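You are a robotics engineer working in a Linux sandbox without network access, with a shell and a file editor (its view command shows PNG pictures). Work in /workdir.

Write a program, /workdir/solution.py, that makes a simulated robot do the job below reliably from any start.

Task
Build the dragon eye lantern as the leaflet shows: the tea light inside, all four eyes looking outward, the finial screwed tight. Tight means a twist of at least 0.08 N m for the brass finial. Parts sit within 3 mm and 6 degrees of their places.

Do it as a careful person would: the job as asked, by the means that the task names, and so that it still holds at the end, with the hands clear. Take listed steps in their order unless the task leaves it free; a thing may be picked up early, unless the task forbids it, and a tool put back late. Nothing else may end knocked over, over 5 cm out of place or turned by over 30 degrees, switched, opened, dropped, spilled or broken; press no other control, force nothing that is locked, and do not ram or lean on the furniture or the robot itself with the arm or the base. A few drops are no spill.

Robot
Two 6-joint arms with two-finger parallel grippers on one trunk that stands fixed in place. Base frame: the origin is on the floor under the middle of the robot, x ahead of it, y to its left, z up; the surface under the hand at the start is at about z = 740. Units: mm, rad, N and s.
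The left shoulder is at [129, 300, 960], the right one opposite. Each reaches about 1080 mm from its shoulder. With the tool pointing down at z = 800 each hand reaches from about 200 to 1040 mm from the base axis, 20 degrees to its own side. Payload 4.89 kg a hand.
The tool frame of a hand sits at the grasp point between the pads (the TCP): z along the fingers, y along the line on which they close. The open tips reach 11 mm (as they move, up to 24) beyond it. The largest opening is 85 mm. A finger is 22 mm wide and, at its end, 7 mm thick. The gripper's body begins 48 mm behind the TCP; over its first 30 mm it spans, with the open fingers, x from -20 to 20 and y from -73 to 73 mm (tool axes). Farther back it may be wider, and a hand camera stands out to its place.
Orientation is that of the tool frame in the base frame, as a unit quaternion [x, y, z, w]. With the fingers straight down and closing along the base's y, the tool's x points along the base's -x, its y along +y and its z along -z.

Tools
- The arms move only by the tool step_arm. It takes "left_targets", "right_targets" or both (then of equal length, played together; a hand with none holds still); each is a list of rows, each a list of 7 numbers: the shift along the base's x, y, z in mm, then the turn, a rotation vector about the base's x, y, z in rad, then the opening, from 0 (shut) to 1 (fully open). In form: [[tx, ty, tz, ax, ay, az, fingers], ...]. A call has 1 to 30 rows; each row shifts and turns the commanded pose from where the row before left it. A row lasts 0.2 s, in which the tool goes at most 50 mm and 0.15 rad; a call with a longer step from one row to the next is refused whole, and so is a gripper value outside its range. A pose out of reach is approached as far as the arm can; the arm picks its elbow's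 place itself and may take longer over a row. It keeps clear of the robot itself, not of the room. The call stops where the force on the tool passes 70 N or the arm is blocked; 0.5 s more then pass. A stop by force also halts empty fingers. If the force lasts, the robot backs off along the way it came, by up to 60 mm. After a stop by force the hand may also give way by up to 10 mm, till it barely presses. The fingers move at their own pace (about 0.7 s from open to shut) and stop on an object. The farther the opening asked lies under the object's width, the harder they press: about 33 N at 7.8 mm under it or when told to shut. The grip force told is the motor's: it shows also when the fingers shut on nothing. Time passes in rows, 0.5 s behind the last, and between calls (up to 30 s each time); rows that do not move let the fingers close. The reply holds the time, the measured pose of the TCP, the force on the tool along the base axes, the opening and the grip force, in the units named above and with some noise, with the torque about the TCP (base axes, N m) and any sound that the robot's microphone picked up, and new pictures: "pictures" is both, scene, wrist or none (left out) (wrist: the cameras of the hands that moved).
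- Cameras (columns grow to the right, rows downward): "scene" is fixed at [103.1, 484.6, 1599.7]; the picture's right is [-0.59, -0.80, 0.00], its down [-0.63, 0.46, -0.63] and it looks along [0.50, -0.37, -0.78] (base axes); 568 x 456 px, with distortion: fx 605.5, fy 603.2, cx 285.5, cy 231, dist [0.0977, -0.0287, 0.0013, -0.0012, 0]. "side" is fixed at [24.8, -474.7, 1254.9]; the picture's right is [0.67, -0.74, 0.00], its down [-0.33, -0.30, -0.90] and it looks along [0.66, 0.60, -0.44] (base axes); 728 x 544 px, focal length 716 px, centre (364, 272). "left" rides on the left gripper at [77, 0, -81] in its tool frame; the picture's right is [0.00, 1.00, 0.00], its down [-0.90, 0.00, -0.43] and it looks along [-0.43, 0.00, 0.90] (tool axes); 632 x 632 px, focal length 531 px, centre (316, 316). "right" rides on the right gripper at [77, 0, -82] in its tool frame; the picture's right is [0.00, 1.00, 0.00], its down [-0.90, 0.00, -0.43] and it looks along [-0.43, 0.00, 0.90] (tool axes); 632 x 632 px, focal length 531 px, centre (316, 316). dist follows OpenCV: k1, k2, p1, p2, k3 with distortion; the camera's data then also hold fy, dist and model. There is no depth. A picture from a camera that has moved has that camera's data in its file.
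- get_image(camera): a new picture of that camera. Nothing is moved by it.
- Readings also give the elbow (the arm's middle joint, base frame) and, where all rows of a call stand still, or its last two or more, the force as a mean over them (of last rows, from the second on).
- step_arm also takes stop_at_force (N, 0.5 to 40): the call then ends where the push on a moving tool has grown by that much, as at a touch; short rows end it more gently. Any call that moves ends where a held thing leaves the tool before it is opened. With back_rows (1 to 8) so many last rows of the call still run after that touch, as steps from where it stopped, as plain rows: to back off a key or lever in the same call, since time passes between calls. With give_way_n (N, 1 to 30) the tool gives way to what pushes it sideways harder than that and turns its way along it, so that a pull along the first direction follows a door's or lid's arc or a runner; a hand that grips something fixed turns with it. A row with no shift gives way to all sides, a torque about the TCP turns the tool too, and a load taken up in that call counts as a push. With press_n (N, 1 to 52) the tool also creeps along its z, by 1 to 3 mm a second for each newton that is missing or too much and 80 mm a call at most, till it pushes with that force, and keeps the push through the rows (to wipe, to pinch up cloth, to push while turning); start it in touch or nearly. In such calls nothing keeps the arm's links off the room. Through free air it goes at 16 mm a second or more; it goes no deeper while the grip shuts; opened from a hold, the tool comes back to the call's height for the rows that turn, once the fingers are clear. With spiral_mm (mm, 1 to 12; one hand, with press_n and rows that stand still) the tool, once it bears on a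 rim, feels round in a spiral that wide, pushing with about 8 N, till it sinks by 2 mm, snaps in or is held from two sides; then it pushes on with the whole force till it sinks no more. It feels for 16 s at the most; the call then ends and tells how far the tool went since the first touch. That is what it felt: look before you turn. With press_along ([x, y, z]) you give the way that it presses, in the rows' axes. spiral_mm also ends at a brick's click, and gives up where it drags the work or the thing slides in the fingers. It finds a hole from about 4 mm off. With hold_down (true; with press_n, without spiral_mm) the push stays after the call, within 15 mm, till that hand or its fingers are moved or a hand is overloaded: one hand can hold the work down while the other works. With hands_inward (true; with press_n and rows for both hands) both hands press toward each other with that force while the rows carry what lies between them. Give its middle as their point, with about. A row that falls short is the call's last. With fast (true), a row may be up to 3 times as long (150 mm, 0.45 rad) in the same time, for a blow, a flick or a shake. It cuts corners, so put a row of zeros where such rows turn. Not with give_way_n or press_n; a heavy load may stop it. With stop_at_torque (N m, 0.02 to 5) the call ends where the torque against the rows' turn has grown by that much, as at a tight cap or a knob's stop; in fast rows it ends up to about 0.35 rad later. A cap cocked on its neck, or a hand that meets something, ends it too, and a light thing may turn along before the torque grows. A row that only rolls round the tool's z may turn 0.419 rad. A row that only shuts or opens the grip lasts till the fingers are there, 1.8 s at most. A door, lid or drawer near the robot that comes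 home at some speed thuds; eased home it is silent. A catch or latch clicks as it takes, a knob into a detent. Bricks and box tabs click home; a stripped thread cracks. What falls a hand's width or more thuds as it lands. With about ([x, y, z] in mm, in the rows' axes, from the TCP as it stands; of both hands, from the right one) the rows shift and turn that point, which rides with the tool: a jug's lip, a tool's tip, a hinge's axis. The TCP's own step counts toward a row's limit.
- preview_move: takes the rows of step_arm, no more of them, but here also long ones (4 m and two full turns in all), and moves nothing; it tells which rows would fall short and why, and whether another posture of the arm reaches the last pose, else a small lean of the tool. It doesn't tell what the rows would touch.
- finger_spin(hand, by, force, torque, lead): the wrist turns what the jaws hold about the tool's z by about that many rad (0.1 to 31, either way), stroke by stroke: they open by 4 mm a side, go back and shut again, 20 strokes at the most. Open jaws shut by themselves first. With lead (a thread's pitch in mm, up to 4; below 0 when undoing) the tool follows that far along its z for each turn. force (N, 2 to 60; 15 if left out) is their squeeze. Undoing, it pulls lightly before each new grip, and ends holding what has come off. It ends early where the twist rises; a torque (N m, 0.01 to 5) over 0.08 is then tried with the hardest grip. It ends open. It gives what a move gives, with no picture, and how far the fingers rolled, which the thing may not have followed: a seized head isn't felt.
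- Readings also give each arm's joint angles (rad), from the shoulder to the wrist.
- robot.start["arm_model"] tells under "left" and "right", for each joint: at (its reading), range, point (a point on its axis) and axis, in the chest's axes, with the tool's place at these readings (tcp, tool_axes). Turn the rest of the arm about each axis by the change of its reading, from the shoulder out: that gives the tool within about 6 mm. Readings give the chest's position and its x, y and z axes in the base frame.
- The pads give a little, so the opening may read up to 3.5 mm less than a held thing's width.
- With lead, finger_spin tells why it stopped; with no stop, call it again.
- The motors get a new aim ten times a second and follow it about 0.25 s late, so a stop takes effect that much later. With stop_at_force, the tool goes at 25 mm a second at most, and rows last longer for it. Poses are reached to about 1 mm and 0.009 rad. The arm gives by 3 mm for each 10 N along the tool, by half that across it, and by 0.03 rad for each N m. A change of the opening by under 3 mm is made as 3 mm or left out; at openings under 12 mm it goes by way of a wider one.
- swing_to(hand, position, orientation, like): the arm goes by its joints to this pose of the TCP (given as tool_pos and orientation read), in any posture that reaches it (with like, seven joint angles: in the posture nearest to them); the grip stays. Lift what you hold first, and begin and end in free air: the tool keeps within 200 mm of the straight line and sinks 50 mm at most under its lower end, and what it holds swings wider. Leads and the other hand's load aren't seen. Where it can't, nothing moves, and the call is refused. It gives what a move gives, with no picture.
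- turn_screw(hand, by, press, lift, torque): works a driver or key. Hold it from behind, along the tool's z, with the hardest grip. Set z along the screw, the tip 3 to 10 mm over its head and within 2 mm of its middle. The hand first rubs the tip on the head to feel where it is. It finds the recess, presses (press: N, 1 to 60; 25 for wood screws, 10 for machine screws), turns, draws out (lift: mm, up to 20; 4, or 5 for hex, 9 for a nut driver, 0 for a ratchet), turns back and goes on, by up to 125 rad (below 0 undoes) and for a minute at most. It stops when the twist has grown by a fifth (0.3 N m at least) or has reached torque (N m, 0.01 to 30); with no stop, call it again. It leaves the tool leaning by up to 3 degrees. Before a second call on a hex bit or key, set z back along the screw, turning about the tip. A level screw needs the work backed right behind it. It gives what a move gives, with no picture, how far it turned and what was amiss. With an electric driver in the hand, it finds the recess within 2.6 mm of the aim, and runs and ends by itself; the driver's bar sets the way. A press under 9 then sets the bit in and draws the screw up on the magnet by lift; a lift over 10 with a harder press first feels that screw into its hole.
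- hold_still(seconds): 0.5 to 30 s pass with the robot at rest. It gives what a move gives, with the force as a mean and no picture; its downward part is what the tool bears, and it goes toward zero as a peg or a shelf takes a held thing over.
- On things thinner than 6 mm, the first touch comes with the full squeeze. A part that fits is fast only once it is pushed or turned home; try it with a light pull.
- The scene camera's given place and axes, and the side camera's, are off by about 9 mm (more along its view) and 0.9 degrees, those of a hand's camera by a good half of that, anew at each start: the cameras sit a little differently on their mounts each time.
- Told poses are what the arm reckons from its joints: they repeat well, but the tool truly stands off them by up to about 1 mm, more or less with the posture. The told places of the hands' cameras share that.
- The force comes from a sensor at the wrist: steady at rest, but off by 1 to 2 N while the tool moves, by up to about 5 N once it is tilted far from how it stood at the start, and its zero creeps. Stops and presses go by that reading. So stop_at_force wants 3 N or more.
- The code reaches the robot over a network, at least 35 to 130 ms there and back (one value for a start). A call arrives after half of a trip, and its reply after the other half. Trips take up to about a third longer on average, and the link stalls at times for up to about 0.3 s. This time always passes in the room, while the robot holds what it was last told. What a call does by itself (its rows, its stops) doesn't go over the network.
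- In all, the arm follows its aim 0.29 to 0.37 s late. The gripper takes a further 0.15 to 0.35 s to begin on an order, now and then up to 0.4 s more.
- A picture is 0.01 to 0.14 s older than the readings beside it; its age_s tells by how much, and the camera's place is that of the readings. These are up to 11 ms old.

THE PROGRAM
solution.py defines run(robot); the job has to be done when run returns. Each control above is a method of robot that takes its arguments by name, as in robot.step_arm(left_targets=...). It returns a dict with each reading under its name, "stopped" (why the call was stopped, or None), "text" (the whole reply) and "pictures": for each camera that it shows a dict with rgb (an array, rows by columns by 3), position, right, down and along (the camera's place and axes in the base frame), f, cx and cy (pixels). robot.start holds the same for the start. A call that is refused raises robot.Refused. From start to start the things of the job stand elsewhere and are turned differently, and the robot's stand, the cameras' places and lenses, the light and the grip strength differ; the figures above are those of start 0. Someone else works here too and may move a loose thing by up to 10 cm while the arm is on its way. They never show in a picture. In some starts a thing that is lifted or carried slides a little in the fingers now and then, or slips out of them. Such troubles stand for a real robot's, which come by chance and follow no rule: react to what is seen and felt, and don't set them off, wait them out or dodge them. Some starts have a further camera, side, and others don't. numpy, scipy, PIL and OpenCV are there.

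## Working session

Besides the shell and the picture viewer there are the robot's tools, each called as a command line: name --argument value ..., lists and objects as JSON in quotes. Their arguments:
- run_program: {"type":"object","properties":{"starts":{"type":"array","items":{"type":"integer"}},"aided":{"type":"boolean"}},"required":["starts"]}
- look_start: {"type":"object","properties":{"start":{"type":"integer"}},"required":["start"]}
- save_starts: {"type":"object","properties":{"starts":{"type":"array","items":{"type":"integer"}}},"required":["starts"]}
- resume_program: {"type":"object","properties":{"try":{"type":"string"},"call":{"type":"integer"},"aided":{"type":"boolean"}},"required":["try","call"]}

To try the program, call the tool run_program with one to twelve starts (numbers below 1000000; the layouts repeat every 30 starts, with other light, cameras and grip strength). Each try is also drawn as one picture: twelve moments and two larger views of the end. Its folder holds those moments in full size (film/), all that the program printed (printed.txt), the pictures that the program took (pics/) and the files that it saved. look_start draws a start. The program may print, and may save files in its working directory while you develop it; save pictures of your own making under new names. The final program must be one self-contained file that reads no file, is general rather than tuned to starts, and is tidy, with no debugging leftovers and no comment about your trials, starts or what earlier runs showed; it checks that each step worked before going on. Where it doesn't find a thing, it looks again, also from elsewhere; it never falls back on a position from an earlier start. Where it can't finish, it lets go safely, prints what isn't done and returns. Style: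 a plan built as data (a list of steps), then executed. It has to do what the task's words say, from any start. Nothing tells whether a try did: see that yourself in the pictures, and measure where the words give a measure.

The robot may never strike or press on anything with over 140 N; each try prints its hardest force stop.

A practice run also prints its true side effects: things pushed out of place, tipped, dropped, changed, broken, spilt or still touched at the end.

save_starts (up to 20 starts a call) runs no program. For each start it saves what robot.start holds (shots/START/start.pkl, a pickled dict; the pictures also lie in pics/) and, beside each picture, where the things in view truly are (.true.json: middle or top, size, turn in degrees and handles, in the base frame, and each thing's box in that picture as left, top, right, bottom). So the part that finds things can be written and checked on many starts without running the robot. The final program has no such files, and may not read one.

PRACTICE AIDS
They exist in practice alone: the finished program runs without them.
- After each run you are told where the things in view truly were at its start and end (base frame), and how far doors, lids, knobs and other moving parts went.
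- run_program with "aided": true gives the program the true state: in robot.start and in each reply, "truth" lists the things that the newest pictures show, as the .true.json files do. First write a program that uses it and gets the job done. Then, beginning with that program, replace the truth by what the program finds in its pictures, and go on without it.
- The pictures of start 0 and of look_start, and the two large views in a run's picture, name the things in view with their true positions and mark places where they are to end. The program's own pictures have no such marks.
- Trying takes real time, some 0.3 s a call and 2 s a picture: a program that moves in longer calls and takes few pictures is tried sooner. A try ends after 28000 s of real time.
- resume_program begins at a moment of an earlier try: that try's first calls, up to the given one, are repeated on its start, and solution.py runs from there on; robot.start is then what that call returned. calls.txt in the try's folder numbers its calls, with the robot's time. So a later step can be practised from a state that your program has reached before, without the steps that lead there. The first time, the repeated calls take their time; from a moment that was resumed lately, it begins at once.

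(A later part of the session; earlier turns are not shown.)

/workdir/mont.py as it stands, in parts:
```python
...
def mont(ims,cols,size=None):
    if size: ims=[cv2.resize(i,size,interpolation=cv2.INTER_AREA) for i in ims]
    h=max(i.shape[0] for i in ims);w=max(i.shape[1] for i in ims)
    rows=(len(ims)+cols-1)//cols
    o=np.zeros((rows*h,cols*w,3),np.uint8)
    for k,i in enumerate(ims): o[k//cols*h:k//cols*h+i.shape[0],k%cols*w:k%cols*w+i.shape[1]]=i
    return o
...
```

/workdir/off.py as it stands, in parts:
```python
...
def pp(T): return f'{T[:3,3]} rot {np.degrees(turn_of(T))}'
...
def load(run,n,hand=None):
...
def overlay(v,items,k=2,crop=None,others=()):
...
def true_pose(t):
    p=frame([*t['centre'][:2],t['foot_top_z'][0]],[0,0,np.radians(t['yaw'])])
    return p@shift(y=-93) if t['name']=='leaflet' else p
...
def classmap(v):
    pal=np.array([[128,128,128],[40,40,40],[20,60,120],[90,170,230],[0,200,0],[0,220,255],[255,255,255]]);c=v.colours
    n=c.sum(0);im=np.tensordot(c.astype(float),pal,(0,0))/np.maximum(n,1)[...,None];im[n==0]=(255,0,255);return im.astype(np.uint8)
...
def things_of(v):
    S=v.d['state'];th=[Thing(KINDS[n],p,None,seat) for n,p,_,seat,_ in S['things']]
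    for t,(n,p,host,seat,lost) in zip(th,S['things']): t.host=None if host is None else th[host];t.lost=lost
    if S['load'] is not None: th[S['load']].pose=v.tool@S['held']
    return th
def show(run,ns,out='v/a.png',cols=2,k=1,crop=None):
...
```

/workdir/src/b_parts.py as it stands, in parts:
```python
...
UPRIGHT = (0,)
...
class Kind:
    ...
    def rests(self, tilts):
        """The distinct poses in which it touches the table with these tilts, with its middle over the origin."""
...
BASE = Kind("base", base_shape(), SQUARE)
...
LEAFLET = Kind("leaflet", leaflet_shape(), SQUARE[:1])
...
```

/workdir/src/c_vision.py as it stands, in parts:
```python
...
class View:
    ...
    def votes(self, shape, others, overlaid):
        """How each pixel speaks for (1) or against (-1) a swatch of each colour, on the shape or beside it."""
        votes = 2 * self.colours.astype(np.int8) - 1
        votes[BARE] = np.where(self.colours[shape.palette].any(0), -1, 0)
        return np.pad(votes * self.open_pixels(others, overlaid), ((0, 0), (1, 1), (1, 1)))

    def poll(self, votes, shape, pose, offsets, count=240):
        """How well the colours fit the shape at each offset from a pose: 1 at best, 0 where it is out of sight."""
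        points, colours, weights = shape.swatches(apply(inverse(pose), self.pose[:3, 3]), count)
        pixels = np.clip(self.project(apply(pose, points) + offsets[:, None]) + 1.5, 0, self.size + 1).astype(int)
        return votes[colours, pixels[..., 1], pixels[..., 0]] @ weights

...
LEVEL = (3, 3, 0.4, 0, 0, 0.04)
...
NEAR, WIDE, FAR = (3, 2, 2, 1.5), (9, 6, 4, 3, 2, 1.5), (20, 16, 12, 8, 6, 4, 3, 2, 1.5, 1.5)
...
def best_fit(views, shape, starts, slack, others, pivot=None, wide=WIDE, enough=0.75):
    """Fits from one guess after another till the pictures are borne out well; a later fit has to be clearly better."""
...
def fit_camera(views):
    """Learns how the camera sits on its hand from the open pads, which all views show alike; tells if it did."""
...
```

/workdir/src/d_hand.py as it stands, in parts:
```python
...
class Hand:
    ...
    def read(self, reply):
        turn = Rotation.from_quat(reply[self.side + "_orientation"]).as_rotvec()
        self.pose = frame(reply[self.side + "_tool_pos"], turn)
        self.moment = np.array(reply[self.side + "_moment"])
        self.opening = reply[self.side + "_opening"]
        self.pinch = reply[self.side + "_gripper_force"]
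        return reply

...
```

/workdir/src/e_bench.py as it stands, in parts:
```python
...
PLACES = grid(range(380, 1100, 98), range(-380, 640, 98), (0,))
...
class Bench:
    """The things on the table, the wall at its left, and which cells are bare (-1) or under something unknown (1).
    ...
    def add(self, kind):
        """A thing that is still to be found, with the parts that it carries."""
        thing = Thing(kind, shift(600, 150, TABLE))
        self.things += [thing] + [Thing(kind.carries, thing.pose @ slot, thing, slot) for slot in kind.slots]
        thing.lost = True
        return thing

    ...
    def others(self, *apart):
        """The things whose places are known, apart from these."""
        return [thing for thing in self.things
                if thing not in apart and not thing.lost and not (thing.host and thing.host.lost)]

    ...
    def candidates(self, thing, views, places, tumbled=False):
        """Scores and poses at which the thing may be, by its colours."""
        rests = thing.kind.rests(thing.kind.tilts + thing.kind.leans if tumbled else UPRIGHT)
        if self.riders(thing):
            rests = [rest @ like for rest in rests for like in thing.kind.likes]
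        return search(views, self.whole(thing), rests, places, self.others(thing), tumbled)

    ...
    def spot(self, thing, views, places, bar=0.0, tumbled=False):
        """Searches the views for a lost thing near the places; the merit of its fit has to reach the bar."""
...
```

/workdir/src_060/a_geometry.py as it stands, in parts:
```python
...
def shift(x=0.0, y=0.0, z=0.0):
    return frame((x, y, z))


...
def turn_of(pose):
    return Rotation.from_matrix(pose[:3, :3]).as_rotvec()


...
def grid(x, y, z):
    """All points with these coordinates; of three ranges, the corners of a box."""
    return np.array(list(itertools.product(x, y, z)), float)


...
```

```bash
cd /workdir; cat src/c_vision.py; cat off.py; diff src_060/f_job.py src/f_job.py
```

```text
# ---------------------------------------------------------------- pictures

# Each colour is one or more boxes of brightness (log), saturation and hue, with the table top taken for mid grey.
COLOURS = [
    (BARE, (-0.5, 0.45), (0, 0.06), (-4, 4)),
    (BARE, (-0.8, -0.1), (0, 0.17), (-4, 4)),
    (DARK, (-9, -0.55), (0, 0.6), (-4, 4)),
    (DARK, (-9, -1.2), (0, 0.9), (0.3, 1.6)),
    (BROWN, (-9, -0.3), (0.25, 1.0), (0.52, 1.4)),
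    (BROWN, (-9, -0.2), (0.12, 0.3), (0.85, 1.5)),
    (BROWN, (-9, -1.4), (0, 0.7), (-4, 4)),
    (WOOD, (-1.1, 0.4), (0.24, 0.9), (0.3, 0.9)),
    (GREEN, (-9, 0.1), (0.25, 9), (-1.6, 0.12)),
    (GOLD, (-1.7, 0.5), (0.6, 1.3), (0.12, 0.5)),
    (WHITE, (0.2, 9), (0.025, 0.25), (0, 2)),
    (WHITE, (-0.55, 0.2), (0.05, 0.28), (0.2, 1.2)),
]


def camera_pose(picture):
    pose = np.eye(4)
    pose[:3, :3] = Rotation.from_matrix(np.stack([picture[k] for k in ("right", "down", "along")], 1)).as_matrix()
    pose[:3, 3] = picture["position"]
    return pose


class View:
    """A picture of a hand's camera, with the place it was taken from."""

    def __init__(self, hand, picture):
        self.hand, self.picture = hand, picture
        self.image = np.asarray(picture["rgb"], np.float32)
        self.size = np.array(self.image.shape[1::-1])
        self.focal = picture["f"]
        self.centre = np.array([picture["cx"], picture["cy"]]) - 0.5
        self.told = camera_pose(picture)
        self.tool = self.told @ inverse(hand.mount)
        self.fingers = hand_shape(round(hand.opening), fingers_only=True)
        self.covers = [(self.fingers, self.tool, 1.0)]

    @property
    def pose(self):
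        return self.told @ self.hand.mount_error

    def project(self, points):
        local = apply(inverse(self.pose), points)
        return local[..., :2] / np.maximum(local[..., 2:], 1.0) * self.focal + self.centre

    def nearest(self, pixels):
        """The columns and the rows of the nearest whole pixels."""
        return pixels.round().astype(int).clip(0, self.size - 1).T

    def shows(self, points, things):
        """Which points lie in the picture, hidden neither by the fingers nor by the things."""
        pixels, eye = self.project(points), self.pose[:3, 3]
        seen = ((pixels > 4) & (pixels < self.size - 5)).all(1)
        for shape, pose, margin in self.covers + things:
            local = inverse(pose)
            seen[seen] = ~shape.hides(apply(local, points[seen]), apply(local, eye), margin)
        return seen

    def table_grey(self):
        """The commonest tint where the table top should be."""
        points = grid(range(360, 800, 8), range(-600, 620, 8), (TABLE,))
        pixels = self.project(points[self.shows(points, [])]).astype(int)
        rgb = cv2.blur(self.image, (3, 3))[pixels[:, 1], pixels[:, 0]]
        rgb = rgb[(np.ptp(rgb, axis=1) < 0.3 * rgb.mean(1)) & (rgb.mean(1) > 50)]
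        for _ in range(3):
            miss = np.linalg.norm(unit(rgb) - np.median(unit(rgb), 0), axis=1)
            rgb = rgb[miss <= np.percentile(miss, 70)]
        return rgb.mean(0)

    def colours(self):
        """For each colour, the pixels that have it."""
        rgb = cv2.GaussianBlur(self.image, (0, 0), 0.8) / self.hand.grey
        level = rgb.mean(2) + 0.08
        red, yellow = (rgb[..., 0] - rgb[..., 1]) / level, (rgb[..., 1] - rgb[..., 2]) / level
        traits = np.dstack([np.log(level), np.hypot(red, yellow), np.arctan2(red, yellow)]).astype(np.float32)
        maps = np.zeros((WHITE + 1, *level.shape), bool)
        for colour, *box in COLOURS:
            maps[colour] |= cv2.inRange(traits, *np.transpose(box)) > 0
        return maps

    def outline(self, shape, pose):
        """The pixels on a shape and close by it."""
        mask = np.zeros(self.image.shape[:2], np.uint8)
        for _, points in shape.solids:
            pixels = self.project(apply(pose, points)).clip(-3e4, 3e4).round().astype(np.int32)
            cv2.fillConvexPoly(mask, cv2.convexHull(pixels), 1)
        return cv2.dilate(mask, np.ones((7, 7), np.uint8)) > 0

    def open_pixels(self, things, overlaid=False):
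        """The pixels that show neither the fingers nor one of the things; if overlaid, a thing has only its colours."""
        taken = self.outline(self.fingers, self.tool)
        for thing in things:
            own = self.colours[thing.shape.palette].any(0) if overlaid and thing.kind is not LEAFLET else True
            taken |= self.outline(thing.shape, thing.pose) & own
        return ~taken

    def votes(self, shape, others, overlaid):
        """How each pixel speaks for (1) or against (-1) a swatch of each colour, on the shape or beside it."""
        votes = 2 * self.colours.astype(np.int8) - 1
        votes[BARE] = np.where(self.colours[shape.palette].any(0), -1, 0)
        return np.pad(votes * self.open_pixels(others, overlaid), ((0, 0), (1, 1), (1, 1)))

    def poll(self, votes, shape, pose, offsets, count=240):
        """How well the colours fit the shape at each offset from a pose: 1 at best, 0 where it is out of sight."""
        points, colours, weights = shape.swatches(apply(inverse(pose), self.pose[:3, 3]), count)
        pixels = np.clip(self.project(apply(pose, points) + offsets[:, None]) + 1.5, 0, self.size + 1).astype(int)
        return votes[colours, pixels[..., 1], pixels[..., 0]] @ weights

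    def colour_matches(self, shape, pose, others):
        """For each visible swatch on the shape, whether the picture has its colour."""
        points, colours, _ = shape.swatches(apply(inverse(pose), self.pose[:3, 3]), 240)
        points = apply(pose, points)
        seen = (colours != BARE) & self.shows(points, [(t.shape, t.pose, 0.4) for t in others])
        x, y = self.nearest(self.project(points[seen]))
        return self.colours[colours[seen], y, x]

    def flanks_agree(self, shape, pose, points, normals):
        """For points on a shape's edges, whether its colours show on just those sides where the shape is."""
        pixels = np.concatenate([self.project(apply(pose, points)) + side * normals for side in (2.5, -2.5)])
        camera = inverse(pose) @ self.pose
        far = apply(camera, 2000 * np.c_[(pixels - self.centre) / self.focal, np.ones(len(pixels))])
        x, y = self.nearest(pixels)
        agree = self.colours[:, y, x][shape.palette].any(0) == (shape.cast(camera[:3, 3], far).min(1) < 1)
        return agree.reshape(2, -1).all(0)

    def foot_offset(self, pose, others):
        """How far along its x the foot of a pane that is seen edge-on lies from this pose, by where the green ends."""
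        x, y, _ = apply(inverse(pose), self.pose[:3, 3])
        corner, offsets = np.array([np.sign(x) * 37.3, 0, 3]), np.sign(x) * np.arange(-22, 22, 0.25)
        if abs(y) > 25 or not self.shows(apply(pose, [corner]), [(t.shape, t.pose, 0.4) for t in others]):
            return 0.0
        column, row = self.nearest(self.project(apply(pose, corner + offsets[:, None] * X)))
        return offsets[np.argmax(np.cumsum(2 * self.colours[GREEN, row, column] - 1))]

    def eye_votes(self, pose):
        """By how many its golden points outnumber the others, of the ring round the eye of a pane at this pose."""
        points = apply(pose, np.r_[eye_ring(26, 15, 4.5), eye_ring(26, 15, 5.5)])
        plate = Shape(PANE.shape.solids[:1])
        x, y = self.nearest(self.project(points[self.shows(points, [(plate, pose, 0.3)])]))
        return 2 * self.colours[GOLD, y, x].sum() - len(x)

    def edge_samples(self, shape, pose, others):
        """Points along the visible edges (in the shape's frame), their pixels and the edges' normals there."""
        edges = shape.edges_from(apply(inverse(pose), self.pose[:3, 3]))
        ends = self.project(apply(pose, edges))
        counts = np.minimum(np.linalg.norm(ends[:, 1] - ends[:, 0], axis=1) / 4 + 0.6, 120).astype(int)
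        which = np.repeat(np.arange(len(edges)), counts)
        share = (np.arange(len(which)) - np.repeat(np.cumsum(counts) - counts, counts) + 0.5) / counts[which]
        points = edges[which, 0] + share[:, None] * (edges[which, 1] - edges[which, 0])
        seen = self.shows(apply(pose, points), [(shape, pose, -0.12)] + [(t.shape, t.pose, 0.4) for t in others])
        along = unit(ends[which, 1] - ends[which, 0])[seen]
        return points[seen], self.project(apply(pose, points[seen])), along @ [[0, 1], [-1, 0]]

    def find_edges(self, pixels, normals, reach):
        """The offset of the likeliest edge along each normal, and its contrast."""
        across = np.arange(-reach - 1.5, reach + 1.6, 0.5)
        along = np.linspace(-2.4, 2.4, 5)[:, None] * (normals @ [[0, 1], [-1, 0]])[:, None, None]
        probes = (pixels[:, None] + across[:, None] * normals[:, None])[:, :, None] + along
        probes = probes.reshape(len(pixels), -1, 2).astype(np.float32)
        profile = cv2.remap(self.image, probes, None, cv2.INTER_LINEAR, borderMode=cv2.BORDER_REPLICATE)
        profile = profile.reshape(len(pixels), len(across), 5, 3).mean(2)
        step = np.linalg.norm(profile[:, 3:] - profile[:, :-3], axis=2)
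        at = ((across[3:] + across[:-3]) / 2)[1:-1]
        before, middle, after = step[:, :-2], step[:, 1:-1], step[:, 2:]
        merit = np.where((middle >= before) & (middle > after), np.sqrt(middle) * np.exp(-(at / reach) ** 2), 0)
        best = np.arange(len(pixels)), merit.argmax(1)
        bend = np.minimum(before[best] - 2 * middle[best] + after[best], -1e-6)
        offset = at[best[1]] + 0.5 * np.clip(0.5 * (before[best] - after[best]) / bend, -0.5, 0.5)
        return offset, np.where(merit[best] > 0, middle[best], 0)


def search(views, shape, rests, places, others, tumbled=False):
    """Scores and poses, best first, at which the views' colours suit a shape in one of these rests near a place.

    A tumbled thing may also lean or lie on something.
    """
    votes = [view.votes(shape, others, tumbled) for view in views]

    def settle(pose, offsets, count):
        score = np.zeros(len(offsets))
        for view, vote in zip(views, votes):
            local = apply(inverse(view.pose), apply(pose, shape.middle))
            if np.abs(local[:2]).max() < local[2] * view.size[0] / 2 / view.focal + shape.radius + offsets.max():
                score += view.poll(vote, shape, pose, offsets, count)
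        return score.max(), shift(*offsets[score.argmax()]) @ pose

    def best(found, count):
        return sorted(found, key=lambda scored: -scored[0])[:count]

    steps, few = np.linspace(-46, 46, 15), (0, -1, 1, -2, 2)
    found = best([settle(shift(*place) @ rest, grid(steps, steps, (0,)), 80) for place in places for rest in rests], 10)
    near = grid(few, few, few if tumbled else (0,)) * (2 + shape.radius / 30)
    turns = np.array([0 * Z, Z, -Z] + [X, -X, Y, -Y] * tumbled) * 0.12
    for size in (1, 1, 0.5, 0.5, 0.25, 0.12):
        found = [best([settle(turned_at(pose, shape.middle, frame(turn=size * turn)), size * near, 240)
                       for turn in turns], 1)[0] for _, pose in found]
    return best(found, 10)


@dataclass
class Fit:
    """A fitted pose, with the shares of its visible edges and colours that the pictures bear out.

    In telling, each bit of edge counts by how much it pins the pose down; in flanks, only if the colours beside it
    are right as well.
    """
    pose: np.ndarray
    samples: int = 0
    edges: float = 0.0
    telling: float = 0.0
    flanks: float = 0.0
    colours: float = 0.0

    @property
    def seen(self):
        return self.samples >= 25

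    @property
    def good(self):
        return self.seen and self.edges > 0.42 and self.colours > 0.2 and self.edges + 0.7 * self.colours > 0.83

    @property
    def support(self):
        return min(self.edges, self.telling)

    @property
    def merit(self):
        return self.seen * (self.edges + self.telling + 2 * self.flanks + self.colours) / 2

    def or_better(self, other):
        return other if other.merit > self.merit + 0.06 else self


LEVEL = (3, 3, 0.4, 0, 0, 0.04)
SEATED = (1.2, 1.2, 0.8, 0.03, 0.03, 0.02)
LOOSE = (3, 3, 2, 0.05, 0.05, 0.05)
NEAR, WIDE, FAR = (3, 2, 2, 1.5), (9, 6, 4, 3, 2, 1.5), (20, 16, 12, 8, 6, 4, 3, 2, 1.5, 1.5)


def fit_edges(views, shape, pose, slack, others=(), reaches=WIDE, pivot=None, first=0.0):
    """Moves a shape till its edges lie on those in the pictures, which are sought within a shrinking reach (pixels).

    slack holds how far it may be off (three shifts, three turns) in the axes of the pose pivot, and first is the
    first guess in units of it.
    """
    pivot = pose if pivot is None else pivot
    free = np.diag(slack)[np.flatnonzero(slack)]
    within = inverse(pivot) @ pose

    def placed(state):
        return pivot @ frame(*np.reshape(state @ free, (2, 3))) @ within

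    def misses(state, found):
        return np.concatenate([(view.project(apply(placed(state), points)) * normals).sum(1) - line
                               for view, points, normals, line, _ in found])

    state = np.zeros(len(free)) + first
    for reach in reaches:
        found = []
        for view in views:
            points, pixels, normals = view.edge_samples(shape, placed(state), others)
            if len(points):
                offset, contrast = view.find_edges(pixels, normals, reach)
                found.append((view, points, normals, (pixels * normals).sum(1) + offset, contrast))
        if not found:
            return Fit(pose)
        contrast = np.concatenate([f[4] for f in found])
        miss = misses(state, found)
        slope = np.stack([(misses(state + 1e-3 * d, found) - miss) * 1e3 for d in np.eye(len(free))], 1)
        change = np.zeros(len(free))
        for _ in range(8):
            weight = np.minimum(contrast / 25, 1) / (1 + ((miss + slope @ change) / (0.3 * reach)) ** 2) ** 2 / 4
            change = -np.linalg.solve(slope.T @ (slope * weight[:, None]) + np.eye(len(free)),
                                      slope.T @ (weight * miss) + state)
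        state = state + change
    pose = placed(state)
    borne_out = (np.abs(misses(state, found)) < 0.8) * np.clip(contrast / 12, 0, 1)
    flanks = np.concatenate([view.flanks_agree(shape, pose, points, normals) for view, points, normals, _, _ in found])
    leverage = (slope @ inverse(slope.T @ slope + np.eye(len(free))) * slope).sum(1)
    colours = np.concatenate([view.colour_matches(shape, pose, others) for view in views])
    telling, flanked = np.average([borne_out, borne_out * flanks * np.minimum(contrast / 35, 1)], 1, leverage)
    return Fit(pose, len(contrast), borne_out.mean(), telling, flanked, colours.sum() / max(len(colours), 1))


def best_fit(views, shape, starts, slack, others, pivot=None, wide=WIDE, enough=0.75):
    """Fits from one guess after another till the pictures are borne out well; a later fit has to be clearly better."""
    axes = np.eye(np.count_nonzero(slack))
    guesses = [(pose, reaches, 0.0) for pose in starts for reaches in (NEAR, wide)]
    guesses += [(starts[0], WIDE[2:], size * axis) for size in (0.7, -0.7, 1.5, -1.5) for axis in axes]
    best = Fit(starts[0])
    for pose, reaches, first in guesses:
        best = best.or_better(fit_edges(views, shape, pose, slack, others, reaches, pivot, first))
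        if best.support > enough or not best.seen:
            break
    return best


def fit_camera(views):
    """Learns how the camera sits on its hand from the open pads, which all views show alike; tells if it did."""
    hand, pads, slack = views[0].hand, pads_shape(), (20, 20, 20, 0.2, 0.2, 0.2)
    ridges = np.median([cv2.morphologyEx(view.image.mean(2), cv2.MORPH_GRADIENT, None) for view in views], 0)
    ridges = np.pad(cv2.GaussianBlur(np.sqrt(ridges), (0, 0), 2.5)[1:-1, 1:-1], 1, constant_values=4)
    view = View(hand, dict(views[0].picture, rgb=np.median([view.image for view in views], 0)))
    view.covers = []
    offsets = grid(range(-18, 19), range(-18, 19), range(-26, 27, 2)) @ view.pose[:3, :3].T
    points = np.concatenate([np.linspace(*edge, 6) for edge in apply(view.tool, pads.edges)])
    x, y = view.nearest(view.project(points + offsets[:, None]))
    starts = [shift(*offset) @ view.tool for offset in offsets[np.argsort(-ridges[y, x].sum(0))[:50]]]
    fit = best_fit([view], pads, starts, slack, [], view.pose, enough=0.92)
    fit = fit_edges([view], pads, fit.pose, slack, [], NEAR, view.pose)
    if fit.support > 0.85:
        hand.mount_error = inverse(hand.mount) @ inverse(fit.pose) @ view.pose
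    return fit.support > 0.85
# dev-only: load the sources and saved views offline
import pickle,glob,sys,time
for f in sorted(glob.glob('/workdir/src/[a-z]_*.py')): exec(open(f).read())
from mont import mont
np.set_printoptions(precision=2,suppress=True,linewidth=200)
def pp(T): return f'{T[:3,3]} rot {np.degrees(turn_of(T))}'
class FakeHand: pass
def load(run,n,hand=None):
    f=glob.glob(f'/workdir/runs/{run:03d}_*/v_{n:03d}_*')[0] if isinstance(run,int) else glob.glob(f'{run}/v_{n:03d}_*')[0]
    d=pickle.load(open(f,'rb'))
    if 'png' in d: d['rgb']=cv2.imdecode(d['png'],1)
    h=hand
    if h is None: h=FakeHand();h.mount=d['mount'];h.mount_error=d['err']
    if not hasattr(h,'grey'):
        if 'grey' in d: h.grey=d['grey']
        else:
            h.opening=85;h.grey=View(h,pickle.load(open('/workdir/shots/%s/start.pkl'%f.split('start')[1].split('/')[0],'rb'))['pictures']['left']).table_grey()
    h.opening=d['w'];v=View(h,d);v.d=d;v.name=f.split('/')[-1];return v
def overlay(v,items,k=2,crop=None,others=()):
    im=cv2.resize((255*(v.image[...,::-1]/255)**.7).astype(np.uint8),None,fx=k,fy=k,interpolation=cv2.INTER_CUBIC)
    for sh,T in items:
        pts,px,n=v.edge_samples(sh,T,others)
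        if not len(pts): continue
        off,c=v.find_edges(px,n,1.5)
        for a,o,cc in zip(px,off,c): cv2.circle(im,tuple(np.round(((a+.5)*k-.5)*8).astype(int)),8,(0,255,0) if abs(o)<.8 and cc>6 else (0,0,255),-1,cv2.LINE_AA,3)
    cv2.putText(im,v.name,(5,15),0,0.5,(0,0,255),1)
    return im if crop is None else im[crop[1]*k:crop[3]*k,crop[0]*k:crop[2]*k]
NAMES={'lantern base':BASE,'electric tea light':LIGHT,'grooved post':POST,'eye pane':PANE,'lantern roof':ROOF,'brass finial':FINIAL,'post holder':POST_HOLDER,'pane holder':PANE_HOLDER,'leaflet':LEAFLET}
def true_pose(t):
    p=frame([*t['centre'][:2],t['foot_top_z'][0]],[0,0,np.radians(t['yaw'])])
    return p@shift(y=-93) if t['name']=='leaflet' else p
def survey(run,calibrated=True):
    h=FakeHand();v=load(run,11);h.mount=v.hand.mount;h.mount_error=v.hand.mount_error if calibrated else np.eye(4)
    vs=[load(run,n,h) for n in range(12)];T={}
    for v in vs:
        for t in v.d['truth']:
            if t['name'] in NAMES: T[t['name'],round(t['centre'][0]/5)]=Thing(NAMES[t['name']],true_pose(t))
    return vs,list(T.values())
RUNS=sorted(glob.glob('/workdir/runs/009_*')+glob.glob('/workdir/runs/010_*'))
def classmap(v):
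    pal=np.array([[128,128,128],[40,40,40],[20,60,120],[90,170,230],[0,200,0],[0,220,255],[255,255,255]]);c=v.colours
    n=c.sum(0);im=np.tensordot(c.astype(float),pal,(0,0))/np.maximum(n,1)[...,None];im[n==0]=(255,0,255);return im.astype(np.uint8)
KINDS={k.name:k for k in list(globals().values()) if isinstance(k,Kind)}
def things_of(v):
    S=v.d['state'];th=[Thing(KINDS[n],p,None,seat) for n,p,_,seat,_ in S['things']]
    for t,(n,p,host,seat,lost) in zip(th,S['things']): t.host=None if host is None else th[host];t.lost=lost
    if S['load'] is not None: th[S['load']].pose=v.tool@S['held']
    return th
def show(run,ns,out='v/a.png',cols=2,k=1,crop=None):
    ims=[]
    for n in ns:
        v=load(run,n);th=[t for t in things_of(v) if not t.lost]
        im=cv2.resize((255*(v.image[...,::-1]/255)**.7).astype(np.uint8),None,fx=k,fy=k,interpolation=cv2.INTER_CUBIC)
        for t in th:
            pts,px,nr=v.edge_samples(t.shape,t.pose,[o for o in th if o is not t])
            if not len(pts): continue
            off,c=v.find_edges(px,nr,1.5)
            for a,o,cc in zip(px,off,c): cv2.circle(im,tuple(np.round(((a+.5)*k-.5)*8).astype(int)),5,(0,255,0) if abs(o)<.8 and cc>6 else (0,0,255),-1,cv2.LINE_AA,3)
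        if crop is not None: im=im[crop[1]*k:crop[3]*k,crop[0]*k:crop[2]*k].copy()
        cv2.putText(im,v.name,(5,15),0,0.5,(0,0,255),1);ims.append(im)
    cv2.imwrite(out,mont(ims,cols))
def builder_of(v):
    S=v.d['state'];b=Builder.__new__(Builder);b.bench=Bench();b.bench.things=th=things_of(v);b.bench.clutter=S['clutter'].copy();b.bench.wall=S.get('wall',665)
    h=b.hand=Hand.__new__(Hand);h.clears_robot=lambda *p:True;h.side,h.sign,h.shoulder='left',1,np.array([60.,420,960]);h.mount,h.mount_error,h.grey,h.aim,h.grip=S['mount'],S['err'],S['grey'],S['aim'],S['grip']
    for t in th:
        for step in PLAN+RETURNS:
            for s in step.seats:
                if t.seat is not None and t.kind is step.part and np.allclose(s,t.seat): t.seat=s
    b.load=None if S['load'] is None else th[S['load']];b.held,b.width=S['held'],S['width'];b.base=[t for t in th if t.kind is BASE][0]
    return b
69c69
<         self.oriented, self.twist, self.misses = False, None, []
---
>         self.oriented, self.twist = False, None
131,133c131,132
<     def look_round(self, point, distance, count):
<         poses = [self.hand.aimed_at(point, yaw, distance + 60 * lean, lean) for yaw, lean in VANTAGES]
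<         return self.look_from(poses, count)
---
>     def look_round(self, point):
>         return self.look_from([self.hand.aimed_at(point, yaw, 350 + 60 * lean, lean) for yaw, lean in VANTAGES], 3)
139c138
<         """Finds everything, and learns at the base how the camera sits on the hand."""
---
>         """Learns how the camera sits on the hand, and looks for everything."""
141,152c140,141
<         self.base.lost = True
<         for thing in self.leaflet, self.base:
<             score, pose = self.bench.candidates(thing, views, PLACES)[0]
<             thing.pose, thing.lost = pose, score < 0.6
<         if self.base.lost:
<             raise Trouble("the base is not in sight")
<         close = self.look_round(apply(self.base.pose, (0, 0, 25)), 245, 5)
<         fit = fit_camera(close, self.base.shape, self.base.pose)
<         if len(close) < 3 or fit.edges < 0.72:
<             self.hand.mount_error = np.eye(4)
<             raise Trouble("the views of the base do not agree")
<         self.base.pose = fit.pose
---
>         if not fit_camera(views):
>             raise Trouble("the fingers are not seen clearly")
154d142
<         self.leaflet.lost = True
167c155
<                 views = self.look_round(np.r_[point[:2], TABLE + 20], 350, 3)
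---
>                 views = self.look_round(np.r_[point[:2], TABLE + 20])
231,234c219
<         """The cost, the like and the opening with which a part at this pose is best taken in this grip.
< 
<         Coming in a way that has just missed costs more.
<         """
---
>         """The cost, the like and the opening with which a part at this pose is best taken in this grip."""
242,243c227
<                 failures = sum(np.linalg.norm((tool - miss)[:3, 2:] * (50, 1)) < 12 for miss in self.misses)
<                 options.append((strain + 12 / margin + drawn_back / 5 + 8 * failures, like, opening))
---
>                 options.append((strain + 12 / margin + drawn_back / 5, like, opening))
295c279
<         self.misses.append(tool())
---
>         self.bench.misses.append(tool())
304c288
<         self.misses.clear()
---
>         self.bench.misses.clear()
372,375c356,360
<         goal = goals[index] @ like
<         self.travel(self.overhead(goal @ inverse(self.held)))
<         self.lower(shift(z=15) @ goal @ inverse(self.held))
<         self.hand.feel([(shift(z=-6) @ goal @ inverse(self.held), 1.5)], 4)
---
>         tool = goals[index] @ like @ inverse(self.held)
>         self.bench.misses.append(tool)
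>         self.travel(self.overhead(tool))
>         self.lower(shift(z=15) @ tool)
>         self.hand.feel([(shift(z=-6) @ tool, 1.5)], 4)
377c362,363
<         part.pose = goal
---
>         self.bench.misses.clear()
>         part.pose = tool @ self.held
```

```bash
cd /workdir; export OMP_NUM_THREADS=1; cat > t_leaf.py <<'E'
exec(open('off.py').read())
for r in sys.argv[1:]:
    r='runs/'+r
    v=load(r,0);vs=[v]+[load(r,n,v.hand) for n in range(1,6)];v.hand.mount_error=np.eye(4);fit_camera(vs)
    w=load(r,11);old=things_of(w);o=[t for t in old if t.kind is LEAFLET];print(r,'old',[(pp(t.pose),t.lost) for t in o])
    for known in 0,1,2:
        b=Bench();l=b.add(LEAFLET)
        if known==1: b.things+=[t for t in old if t.kind is BASE]
        if known==2: b.things+=[t for t in old if t.kind is not LEAFLET]
        c=b.candidates(l,vs,PLACES);print(' known',known,[(round(s,2),p[:2,3].round()) for s,p in c[:4]])
        f=best_fit(vs,l.shape,[p for s,p in c if s>.3][:4] or [c[0][1]],np.multiply(LEVEL,2),b.others(l),wide=FAR);print('   ',pp(f.pose),f.samples,round(f.edges,2),round(f.colours,2),round(f.telling,2),f.good,b.spot(l,vs,PLACES))
E
python t_leaf.py 027_start8 030_start19; grep -n "LEAFLET" -A8 src/b_parts.py | head -60
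```

```text
runs/027_start8 old []
 known 0 [(np.float64(0.65), array([ 760., -222.])), (np.float64(0.6), array([ 754., -172.])), (np.float64(0.51), array([1059.,  -30.])), (np.float64(0.47), array([1017.,   77.]))]
    [1059.77  -30.51  739.99] rot [  0.     0.   174.71] 577 0.32 0.72 0.33 False False
 known 1 [(np.float64(0.65), array([ 760., -222.])), (np.float64(0.6), array([ 754., -172.])), (np.float64(0.51), array([1059.,  -30.])), (np.float64(0.47), array([1017.,   77.]))]
    [1059.77  -30.51  739.99] rot [  0.     0.   174.71] 577 0.32 0.72 0.33 False False
 known 2 [(np.float64(0.6), array([1063., -212.])), (np.float64(0.52), array([1059.,  -30.])), (np.float64(0.51), array([1058.,   41.])), (np.float64(0.5), array([1058.,   41.]))]
    [1059.73  -30.44  739.97] rot [  0.     0.   174.71] 575 0.32 0.72 0.33 False False
runs/030_start19 old []
 known 0 [(np.float64(1.04), array([ 688., -347.])), (np.float64(0.64), array([485., -96.])), (np.float64(0.63), array([ 402., -183.])), (np.float64(0.51), array([492., 142.]))]
    [490.59 -93.46 740.01] rot [ 0.    0.   90.06] 813 0.32 0.81 0.2 False False
 known 1 [(np.float64(1.04), array([ 688., -347.])), (np.float64(0.81), array([ 484., -175.])), (np.float64(0.64), array([485., -96.])), (np.float64(0.63), array([ 402., -183.]))]
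    [ 490.68 -169.95  740.03] rot [ 0.    0.   90.09] 697 0.33 0.85 0.22 False False
 known 2 [(np.float64(0.81), array([ 484., -175.])), (np.float64(0.7), array([ 537., -177.])), (np.float64(0.64), array([485., -96.])), (np.float64(0.63), array([ 402., -183.]))]
    [ 490.68 -169.95  740.03] rot [ 0.    0.   90.09] 697 0.33 0.85 0.22 False False
206:LEAFLET = Kind("leaflet", leaflet_shape(), SQUARE[:1])
207-
208-
209-class Thing:
210-    """One thing on the table. A part in a holder or in the base has that as its host, and a seat in its frame."""
211-
212-    def __init__(self, kind, pose, host=None, seat=None):
213-        self.kind, self.shape, self.pose, self.host, self.seat = kind, kind.shape, pose, host, seat
214-        self.lost, self.vain_searches = False, 0
```

```bash
cd /workdir; export OMP_NUM_THREADS=1; python - <<'E'
exec(open('off.py').read())
show('runs/027_start8',range(6),'v/a.png',3)
import json
for s in 8,19:
    for f in glob.glob(f'shots/{s}/pics/*scene.true.json'):
        d=json.load(open(f)); d=d if isinstance(d,list) else d.get('things',d)
        print(s,[ (t['name'],t['centre'],t.get('size'),t['yaw']) for t in d if 'leaf' in t['name']])
E
grep -n "def leaflet_shape" -A14 src/b_parts.py
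```

```text
8 []
19 []
93:def leaflet_shape():
94-    """A sheet on a stand, known by its lowest drawings; it faces -y and its lower edge is the x axis."""
95-    slope = tilt(1.05)
96-    sheet = apply(slope, grid((-212, 212), (0, 297), (0,)))
97-    drawings = [(DARK, (107, 199), (17, 109)), (DARK, (18, 84), (76, 98)), (GREEN, (22, 80), (45, 72)),
98-                (BROWN, (20, 84), (26, 42)), (DARK, (-172, -130), (72, 92)), (GREEN, (-175, -130), (35, 64))]
99-    lines = [[[x, 7, 0], [x, 272, 0]] for x in (-202, -101, 0, 102)] + [[[-212, y, 0], [212, y, 0]] for y in (-2, 139)]
100-    lines = np.r_[lines, loop(square(46, 0) + [153, 63, 0])] + [0, 0, 0.5]
101-    return Shape([(colour, apply(slope, grid(x, y, (0, 0.5)))) for colour, x, y in drawings]
102-                 + painted(BARE, np.r_[sheet, sheet * [1, 1, 0]]), [apply(slope, lines)])
103-
104-
105-def tip_reach(opening):
106-    """How far the finger tips stand beyond the TCP."""
107-    return 24.5 - 13.5 * (opening / FULL_OPENING) ** 3
```

View /workdir/v/a.png

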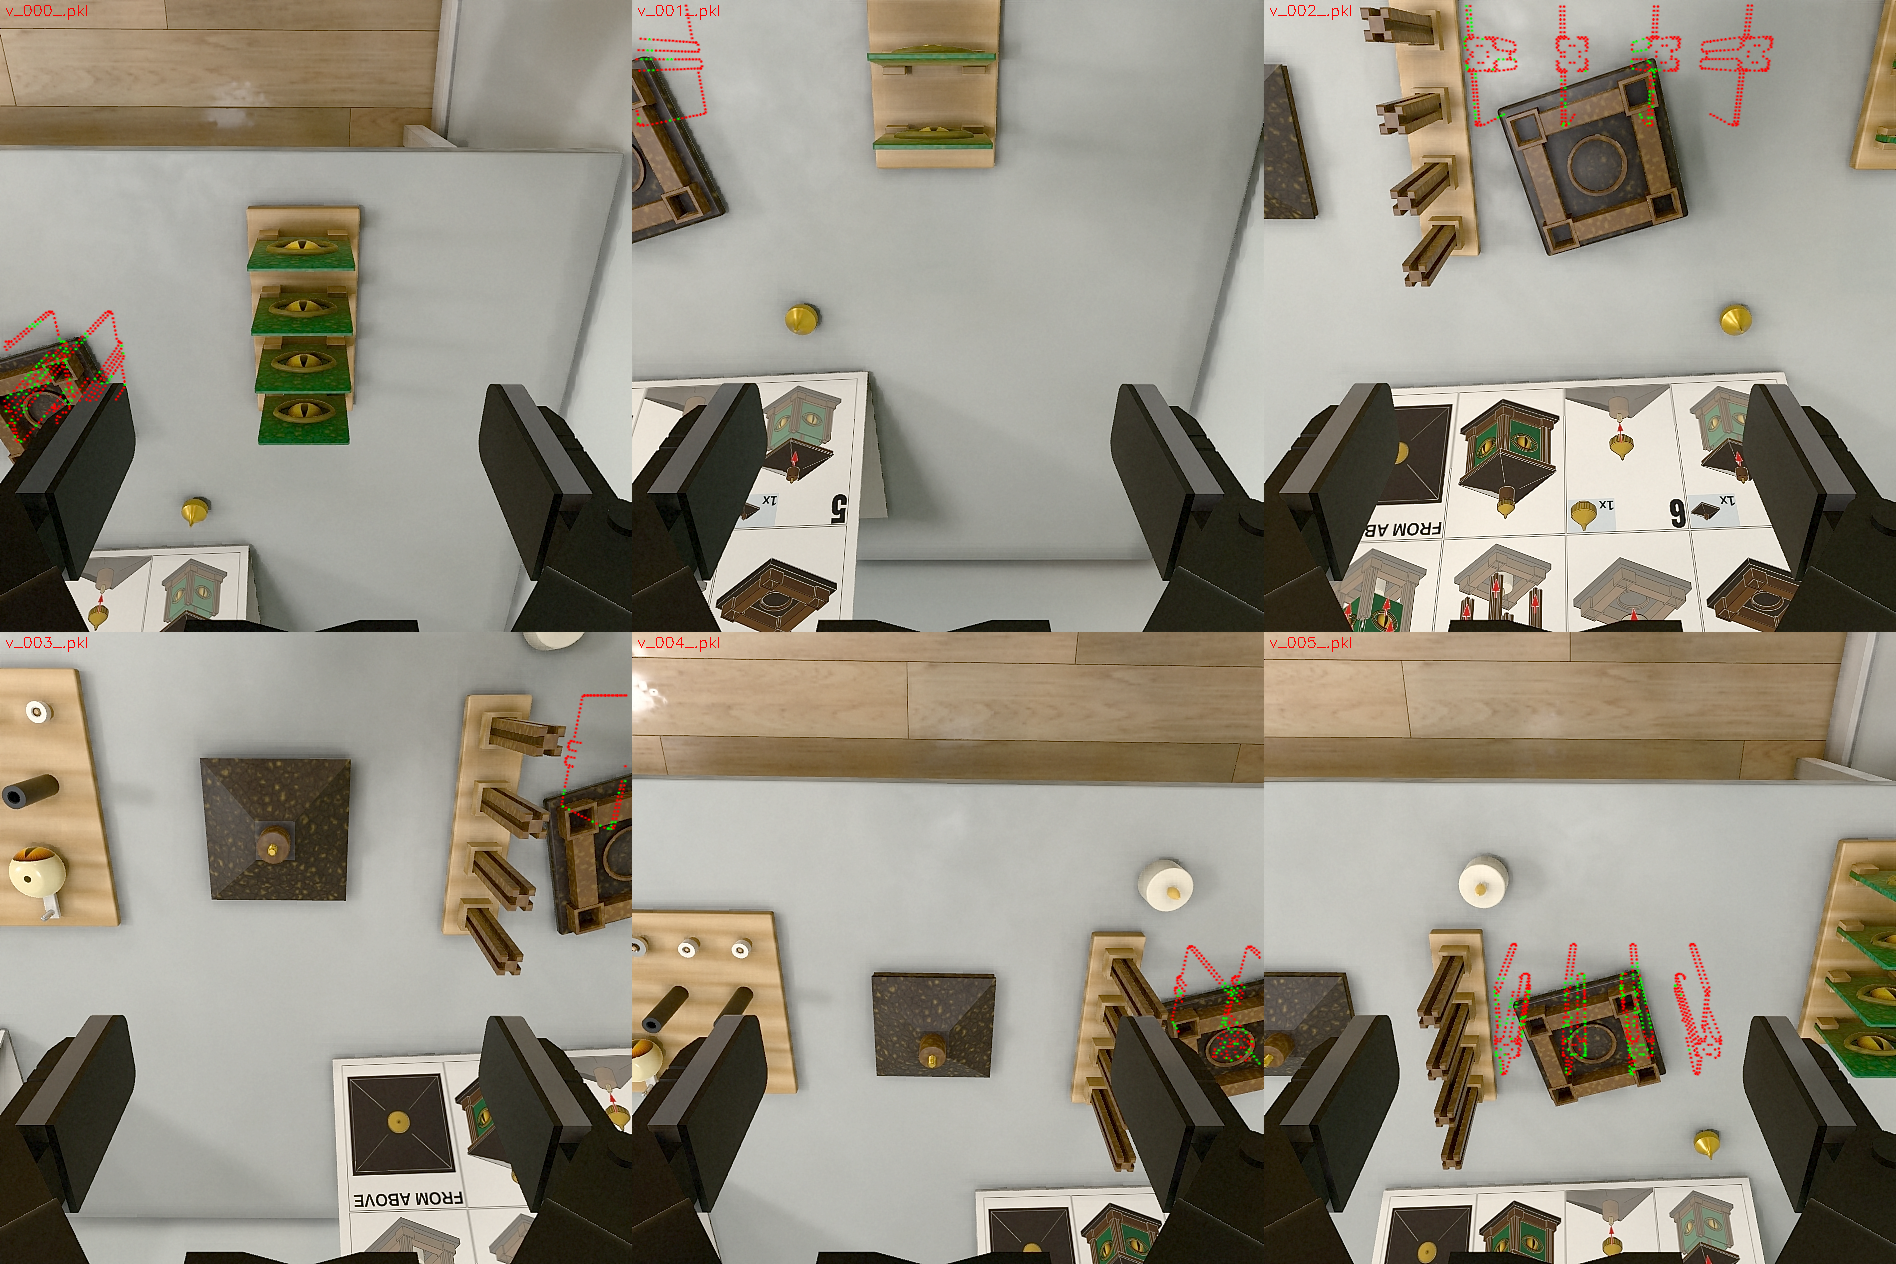

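```bash
cd /workdir; export OMP_NUM_THREADS=1; cat > t_leaf2.py <<'E'
exec(open('off.py').read())
ims=[]
for r in sys.argv[1:]:
    r='runs/'+r
    v=load(r,0);vs=[v]+[load(r,n,v.hand) for n in range(1,6)];v.hand.mount_error=np.eye(4);fit_camera(vs)
    T=[t for u in vs for t in (u.d.get('truth') or []) if t['name']=='leaflet']
    print(T[:1]); 
    if not T: continue
    P=true_pose(T[0]);print(pp(P))
    sh=LEAFLET.shape
    print([round(float(u.poll(u.votes(sh,[],False),sh,P,np.zeros((1,3)))[0]),2) for u in vs])
    f=best_fit(vs,sh,[P],np.multiply(LEVEL,2),[],wide=FAR);print('   ',pp(f.pose),f.samples,round(f.edges,2),round(f.colours,2),round(f.telling,2),f.good)
    ims+=[overlay(vs[2],[(sh,P)],1),classmap(vs[2])]
print(len(LEAFLET.rests(UPRIGHT)))
cv2.imwrite('v/a.png',mont(ims,2))
E
python t_leaf2.py 027_start8 030_start19; sed -n 150,206p src/b_parts.py
```

```text
[{'name': 'leaflet', 'centre': [981.0, 124.0, 873.0], 'size': [420.0, 193.0, 265.0], 'yaw': -87.0, 'tilt': 0, 'foot_top_z': [740.0, 1005.0]}]
[888.13 119.13 740.  ] rot [  0.   0. -87.]
[-0.01, -0.03, 0.37, 0.44, 0.24, 0.26]
    [886.1  119.73 739.98] rot [  0.     0.   -87.03] 1256 0.67 0.82 0.7 True
[]
24


@dataclass(eq=False)
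class Kind:
    """A kind of thing.

    likes: the turns that leave it looking the same; tilts: the ways it can lie; leans: the ways it can rest against
    something; slots: where it carries parts.
    """
    name: str
    shape: Shape
    likes: list
    grips: list = ()
    tilts: tuple = UPRIGHT
    leans: tuple = ()
    squeeze: float = 9.0
    carries: "Kind" = None
    slots: list = ()

    @functools.cache
    def rests(self, tilts):
        """The distinct poses in which it touches the table with these tilts, with its middle over the origin."""
        poses = []
        for angle, turn in itertools.product(tilts, ROUND):
            pose = turn @ tilt(angle)
            pose = shift(*-apply(pose, self.shape.middle)[:2], TABLE - lowest(self.shape, pose)) @ pose
            if not any(np.allclose((pose @ like)[:3, :3], known[:3, :3], atol=1e-3)
                       for like in self.likes for known in poses):
                poses.append(pose)
        return poses


PROPPED = (0, 0.55, -0.55, 1.1, -1.1)
LEANS = (0.3, 0.55, 0.78, 0.96)
ANY_LEAN = (*LEANS, 1.25, QUARTER, 1.9)
ACROSS_POST = [grip for height in (50, 70, 88) for depth in (14, 6)
               for grip in grips(height, depth, 16, (QUARTER,), cost=(height - depth) / 20, fits=False)]
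BASE = Kind("base", base_shape(), SQUARE)
LIGHT = Kind("tea light", light_shape(), ROUND, grips(11, 5, 38, (0,)) + grips(16, 4, 38, (0,), cost=3)
             + grips(11, 9, 38, ANY_LEAN, fits=False), (0, QUARTER, 2.3), squeeze=4.5)
POST = Kind("post", post_shape(), SQUARE + [shift(z=POST_LENGTH) @ DOWN @ like for like in SQUARE],
            grips(78, 14, 16, (0, *LEANS)) + ACROSS_POST, (0, QUARTER), PROPPED)
PANE = Kind("pane", pane_shape(), [np.eye(4), shift(z=PANE_HEIGHT) @ DOWN],
            grips(72, 8, 4, (0, 0.3), (0, np.pi)) + grips(66, 14, 74.6, LEANS[1:], (QUARTER, -QUARTER), cost=4)
            + grips(PANE_HEIGHT / 2, 14, 74.6, (QUARTER,), (QUARTER, -QUARTER), fits=False),
            (QUARTER, -QUARTER), PROPPED)
ROOF = Kind("roof", roof_shape(), SQUARE, grips(44.5, 7.5, 24, (0,)) + grips(44.5, 7.5, 24, (0,), (0.52, 1.05), cost=2)
            + grips(45, 7.5, 24, LEANS[:1], (0, 0.52, 1.05), cost=3)
            + grips(45, 7.5, 24, LEANS[1:2], (0, 0.52, 1.05), fits=False), leans=(0.55,))
FINIAL = Kind("finial", finial_shape(), ROUND, grips(9, 7, 27, (0,)) + grips(9, 16, 27, ANY_LEAN[2:], fits=False)
              + grips(9, 7, 27, ANY_LEAN, cost=4, fits=False), (0, QUARTER, 2.17), leans=(0.9,))
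POST_HOLDER = Kind("post holder", holder_shape(23, 95, [(0, slot[1, 3], 12.05, 12.05) for slot in POST_SLOTS]),
                   SQUARE[::2], carries=POST, slots=POST_SLOTS)
PANE_HOLDER = Kind("pane holder", holder_shape(46.1, 100, [(x, slot[1, 3] + y, 7.7, 2.15) for slot in PANE_SLOTS
                                                           for x in (-28.1, 28.1) for y in (-5.25, 5.25)]),
                   SQUARE[:1], carries=PANE, slots=PANE_SLOTS)
LEAFLET = Kind("leaflet", leaflet_shape(), SQUARE[:1])
```

```bash
cd /workdir; export OMP_NUM_THREADS=1; cat > t_leaf3.py <<'E'
exec(open('off.py').read())
for r in sys.argv[1:]:
    r='runs/'+r
    v=load(r,0);vs=[v]+[load(r,n,v.hand) for n in range(1,6)];v.hand.mount_error=np.eye(4);fit_camera(vs)
    sh=LEAFLET.shape;votes=[u.votes(sh,[],False) for u in vs]
    steps=np.linspace(-46,46,15);off=grid(steps,steps,(0,));res=[]
    for count in 80,240:
      res=[]
      for pl in PLACES:
        for rest in LEAFLET.rests(UPRIGHT):
            P=shift(*pl)@rest;s=sum(u.poll(w,sh,P,off,count) for u,w in zip(vs,votes));Q=shift(*off[s.argmax()])@P;res.append((s.max(),Q[0,3],Q[1,3],np.degrees(turn_of(Q)[2])))
      res=np.array(sorted(res)[::-1]);print(count);print(res[:14])
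    print(sh.middle,sh.radius)
E
python t_leaf3.py 027_start8 030_start19; grep -n "def swatches" -A28 src/a_geometry.py;  grep -n "def painted" -A8 src/*.py
```

```text
80
[[   1.52  765.68 -203.47  135.  ]
 [   1.51  804.27  168.23  165.  ]
 [   1.3   734.75 -242.57   90.  ]
 [   1.25  754.77  213.42 -150.  ]
 [   1.2   795.8  -178.58  150.  ]
 [   1.18  734.75   25.14   90.  ]
 [   1.16  756.94 -146.3   150.  ]
 [   1.13 1066.      7.6   180.  ]
 [   1.13 1000.61  116.25 -135.  ]
 [   1.12 1035.63   69.42 -150.  ]
 [   1.08  528.09 -254.56   30.  ]
 [   1.01  941.12   18.91   15.  ]
 [   0.97 1065.41 -183.66   15.  ]
 [   0.97  647.71 -342.75    0.  ]]
240
[[   1.09  566.94 -267.7    30.  ]
 [   1.02  876.91  110.59  -75.  ]
 [   0.99  880.97  123.14  -90.  ]
 [   0.98  432.   -401.89    0.  ]
 [   0.94  654.29 -349.32    0.  ]
 [   0.8   530.59  136.63  -15.  ]
 [   0.77  872.18  254.     90.  ]
 [   0.68 1020.25  220.9    45.  ]
 [   0.66  797.37  365.16   75.  ]
 [   0.56  913.52 -136.85   30.  ]
 [   0.52  367.45  337.94 -165.  ]
 [   0.47  756.94  115.42  150.  ]
 [   0.46 1112.    366.75  180.  ]
 [   0.45  948.53  162.32   45.  ]]
[  0.    73.89 128.81] 258.83633825257226
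80
[[   1.36  745.96 -275.75  135.  ]
 [   1.32  523.09  109.41  105.  ]
 [   1.28  889.12  174.8   165.  ]
 [   1.23  778.25 -281.75  135.  ]
 [   1.16  439.16 -229.09  -15.  ]
 [   1.14  724.85 -349.63  120.  ]
 [   1.13  438.23 -203.12   75.  ]
 [   1.11  486.75  136.29   90.  ]
 [   1.04  887.23  154.28  150.  ]
 [   0.97  486.75 -118.86   90.  ]
 [   0.96  803.94 -302.3   105.  ]
 [   0.96  486.75 -138.     90.  ]
 [   0.91  470.84 -275.09   15.  ]
 [   0.9   685.99 -291.06  120.  ]]
240
[[   0.97  803.94 -302.3   105.  ]
 [   0.81  570.02  156.34  -15.  ]
 [   0.78  920.09 -117.13   30.  ]
 [   0.69  928.57  -75.03    0.  ]
 [   0.68  438.23 -189.98   75.  ]
 [   0.65  968.25  149.18   45.  ]
 [   0.63  404.56 -129.52   60.  ]
 [   0.61  516.51 -164.88  105.  ]
 [   0.61  425.41 -327.09   15.  ]
 [   0.6   486.75 -125.43   90.  ]
 [   0.57  465.45 -235.66  -15.  ]
 [   0.57  486.75 -151.14   90.  ]
 [   0.55  419.43 -342.75    0.  ]
 [   0.55  486.75  136.29   90.  ]]
[  0.    73.89 128.81] 258.83633825257226
188:    def swatches(self, eye, count):
189-        """Points on the shape and beside it, the colours that an eye sees there, and their weights."""
190-        points = self.cloud[:count]
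191-        shares = self.cast(eye, 2 * points - eye)
192-        colours = np.where(shares.min(1) < 1, self.colours[shares.argmin(1)], BARE)
193-        on = colours != BARE
194-        points = eye + (points - eye) * np.where(on, 2 * shares.min(1), 1)[:, None]
195-        return points, colours, 1 / np.where(on, on.sum(), count - on.sum())
196-
197-    def edges_from(self, eye):
198-        """The edges and the outlines of the cones, as seen from a point in the shape's frame."""
199-        found = [self.edges]
200-        for r0, z0, r1, z1 in self.cones:
201-            cosine = (r0 + (r1 - r0) * (eye[2] - z0) / (z1 - z0)) / max(np.hypot(*eye[:2]), 1e-6)
202-            if abs(cosine) < 1:
203-                for a in np.arctan2(eye[1], eye[0]) + np.arccos(cosine) * np.array([1, -1]):
204-                    c, s = np.cos(a), np.sin(a)
205-                    found.append([[[r0 * c, r0 * s, z0], [r1 * c, r1 * s, z1]]])
206-        return np.concatenate(found)
207-
208-
209-def joined(placed):
210-    """One shape made of several, each with its pose; only cones that stand on the z axis keep their outline."""
211-    return Shape([(colour, apply(pose, points)) for shape, pose in placed for colour, points in shape.solids],
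212-                 [apply(pose, shape.edges) for shape, pose in placed],
213-                 [np.add(cone, (0, pose[2, 3], 0, pose[2, 3])) for shape, pose in placed for cone in shape.cones])
214-
215-
216-def lowest(shape, pose):
src/a_geometry.py:119:def painted(colour, *solids):
src/a_geometry.py-120-    return [(colour, np.asarray(points, float)) for points in solids]
src/a_geometry.py-121-
src/a_geometry.py-122-
src/a_geometry.py-123-def four_ways(points):
src/a_geometry.py-124-    return [apply(spin(k * QUARTER), points) for k in range(4)]
src/a_geometry.py-125-
src/a_geometry.py-126-
src/a_geometry.py-127-def bounding_planes(points):
```

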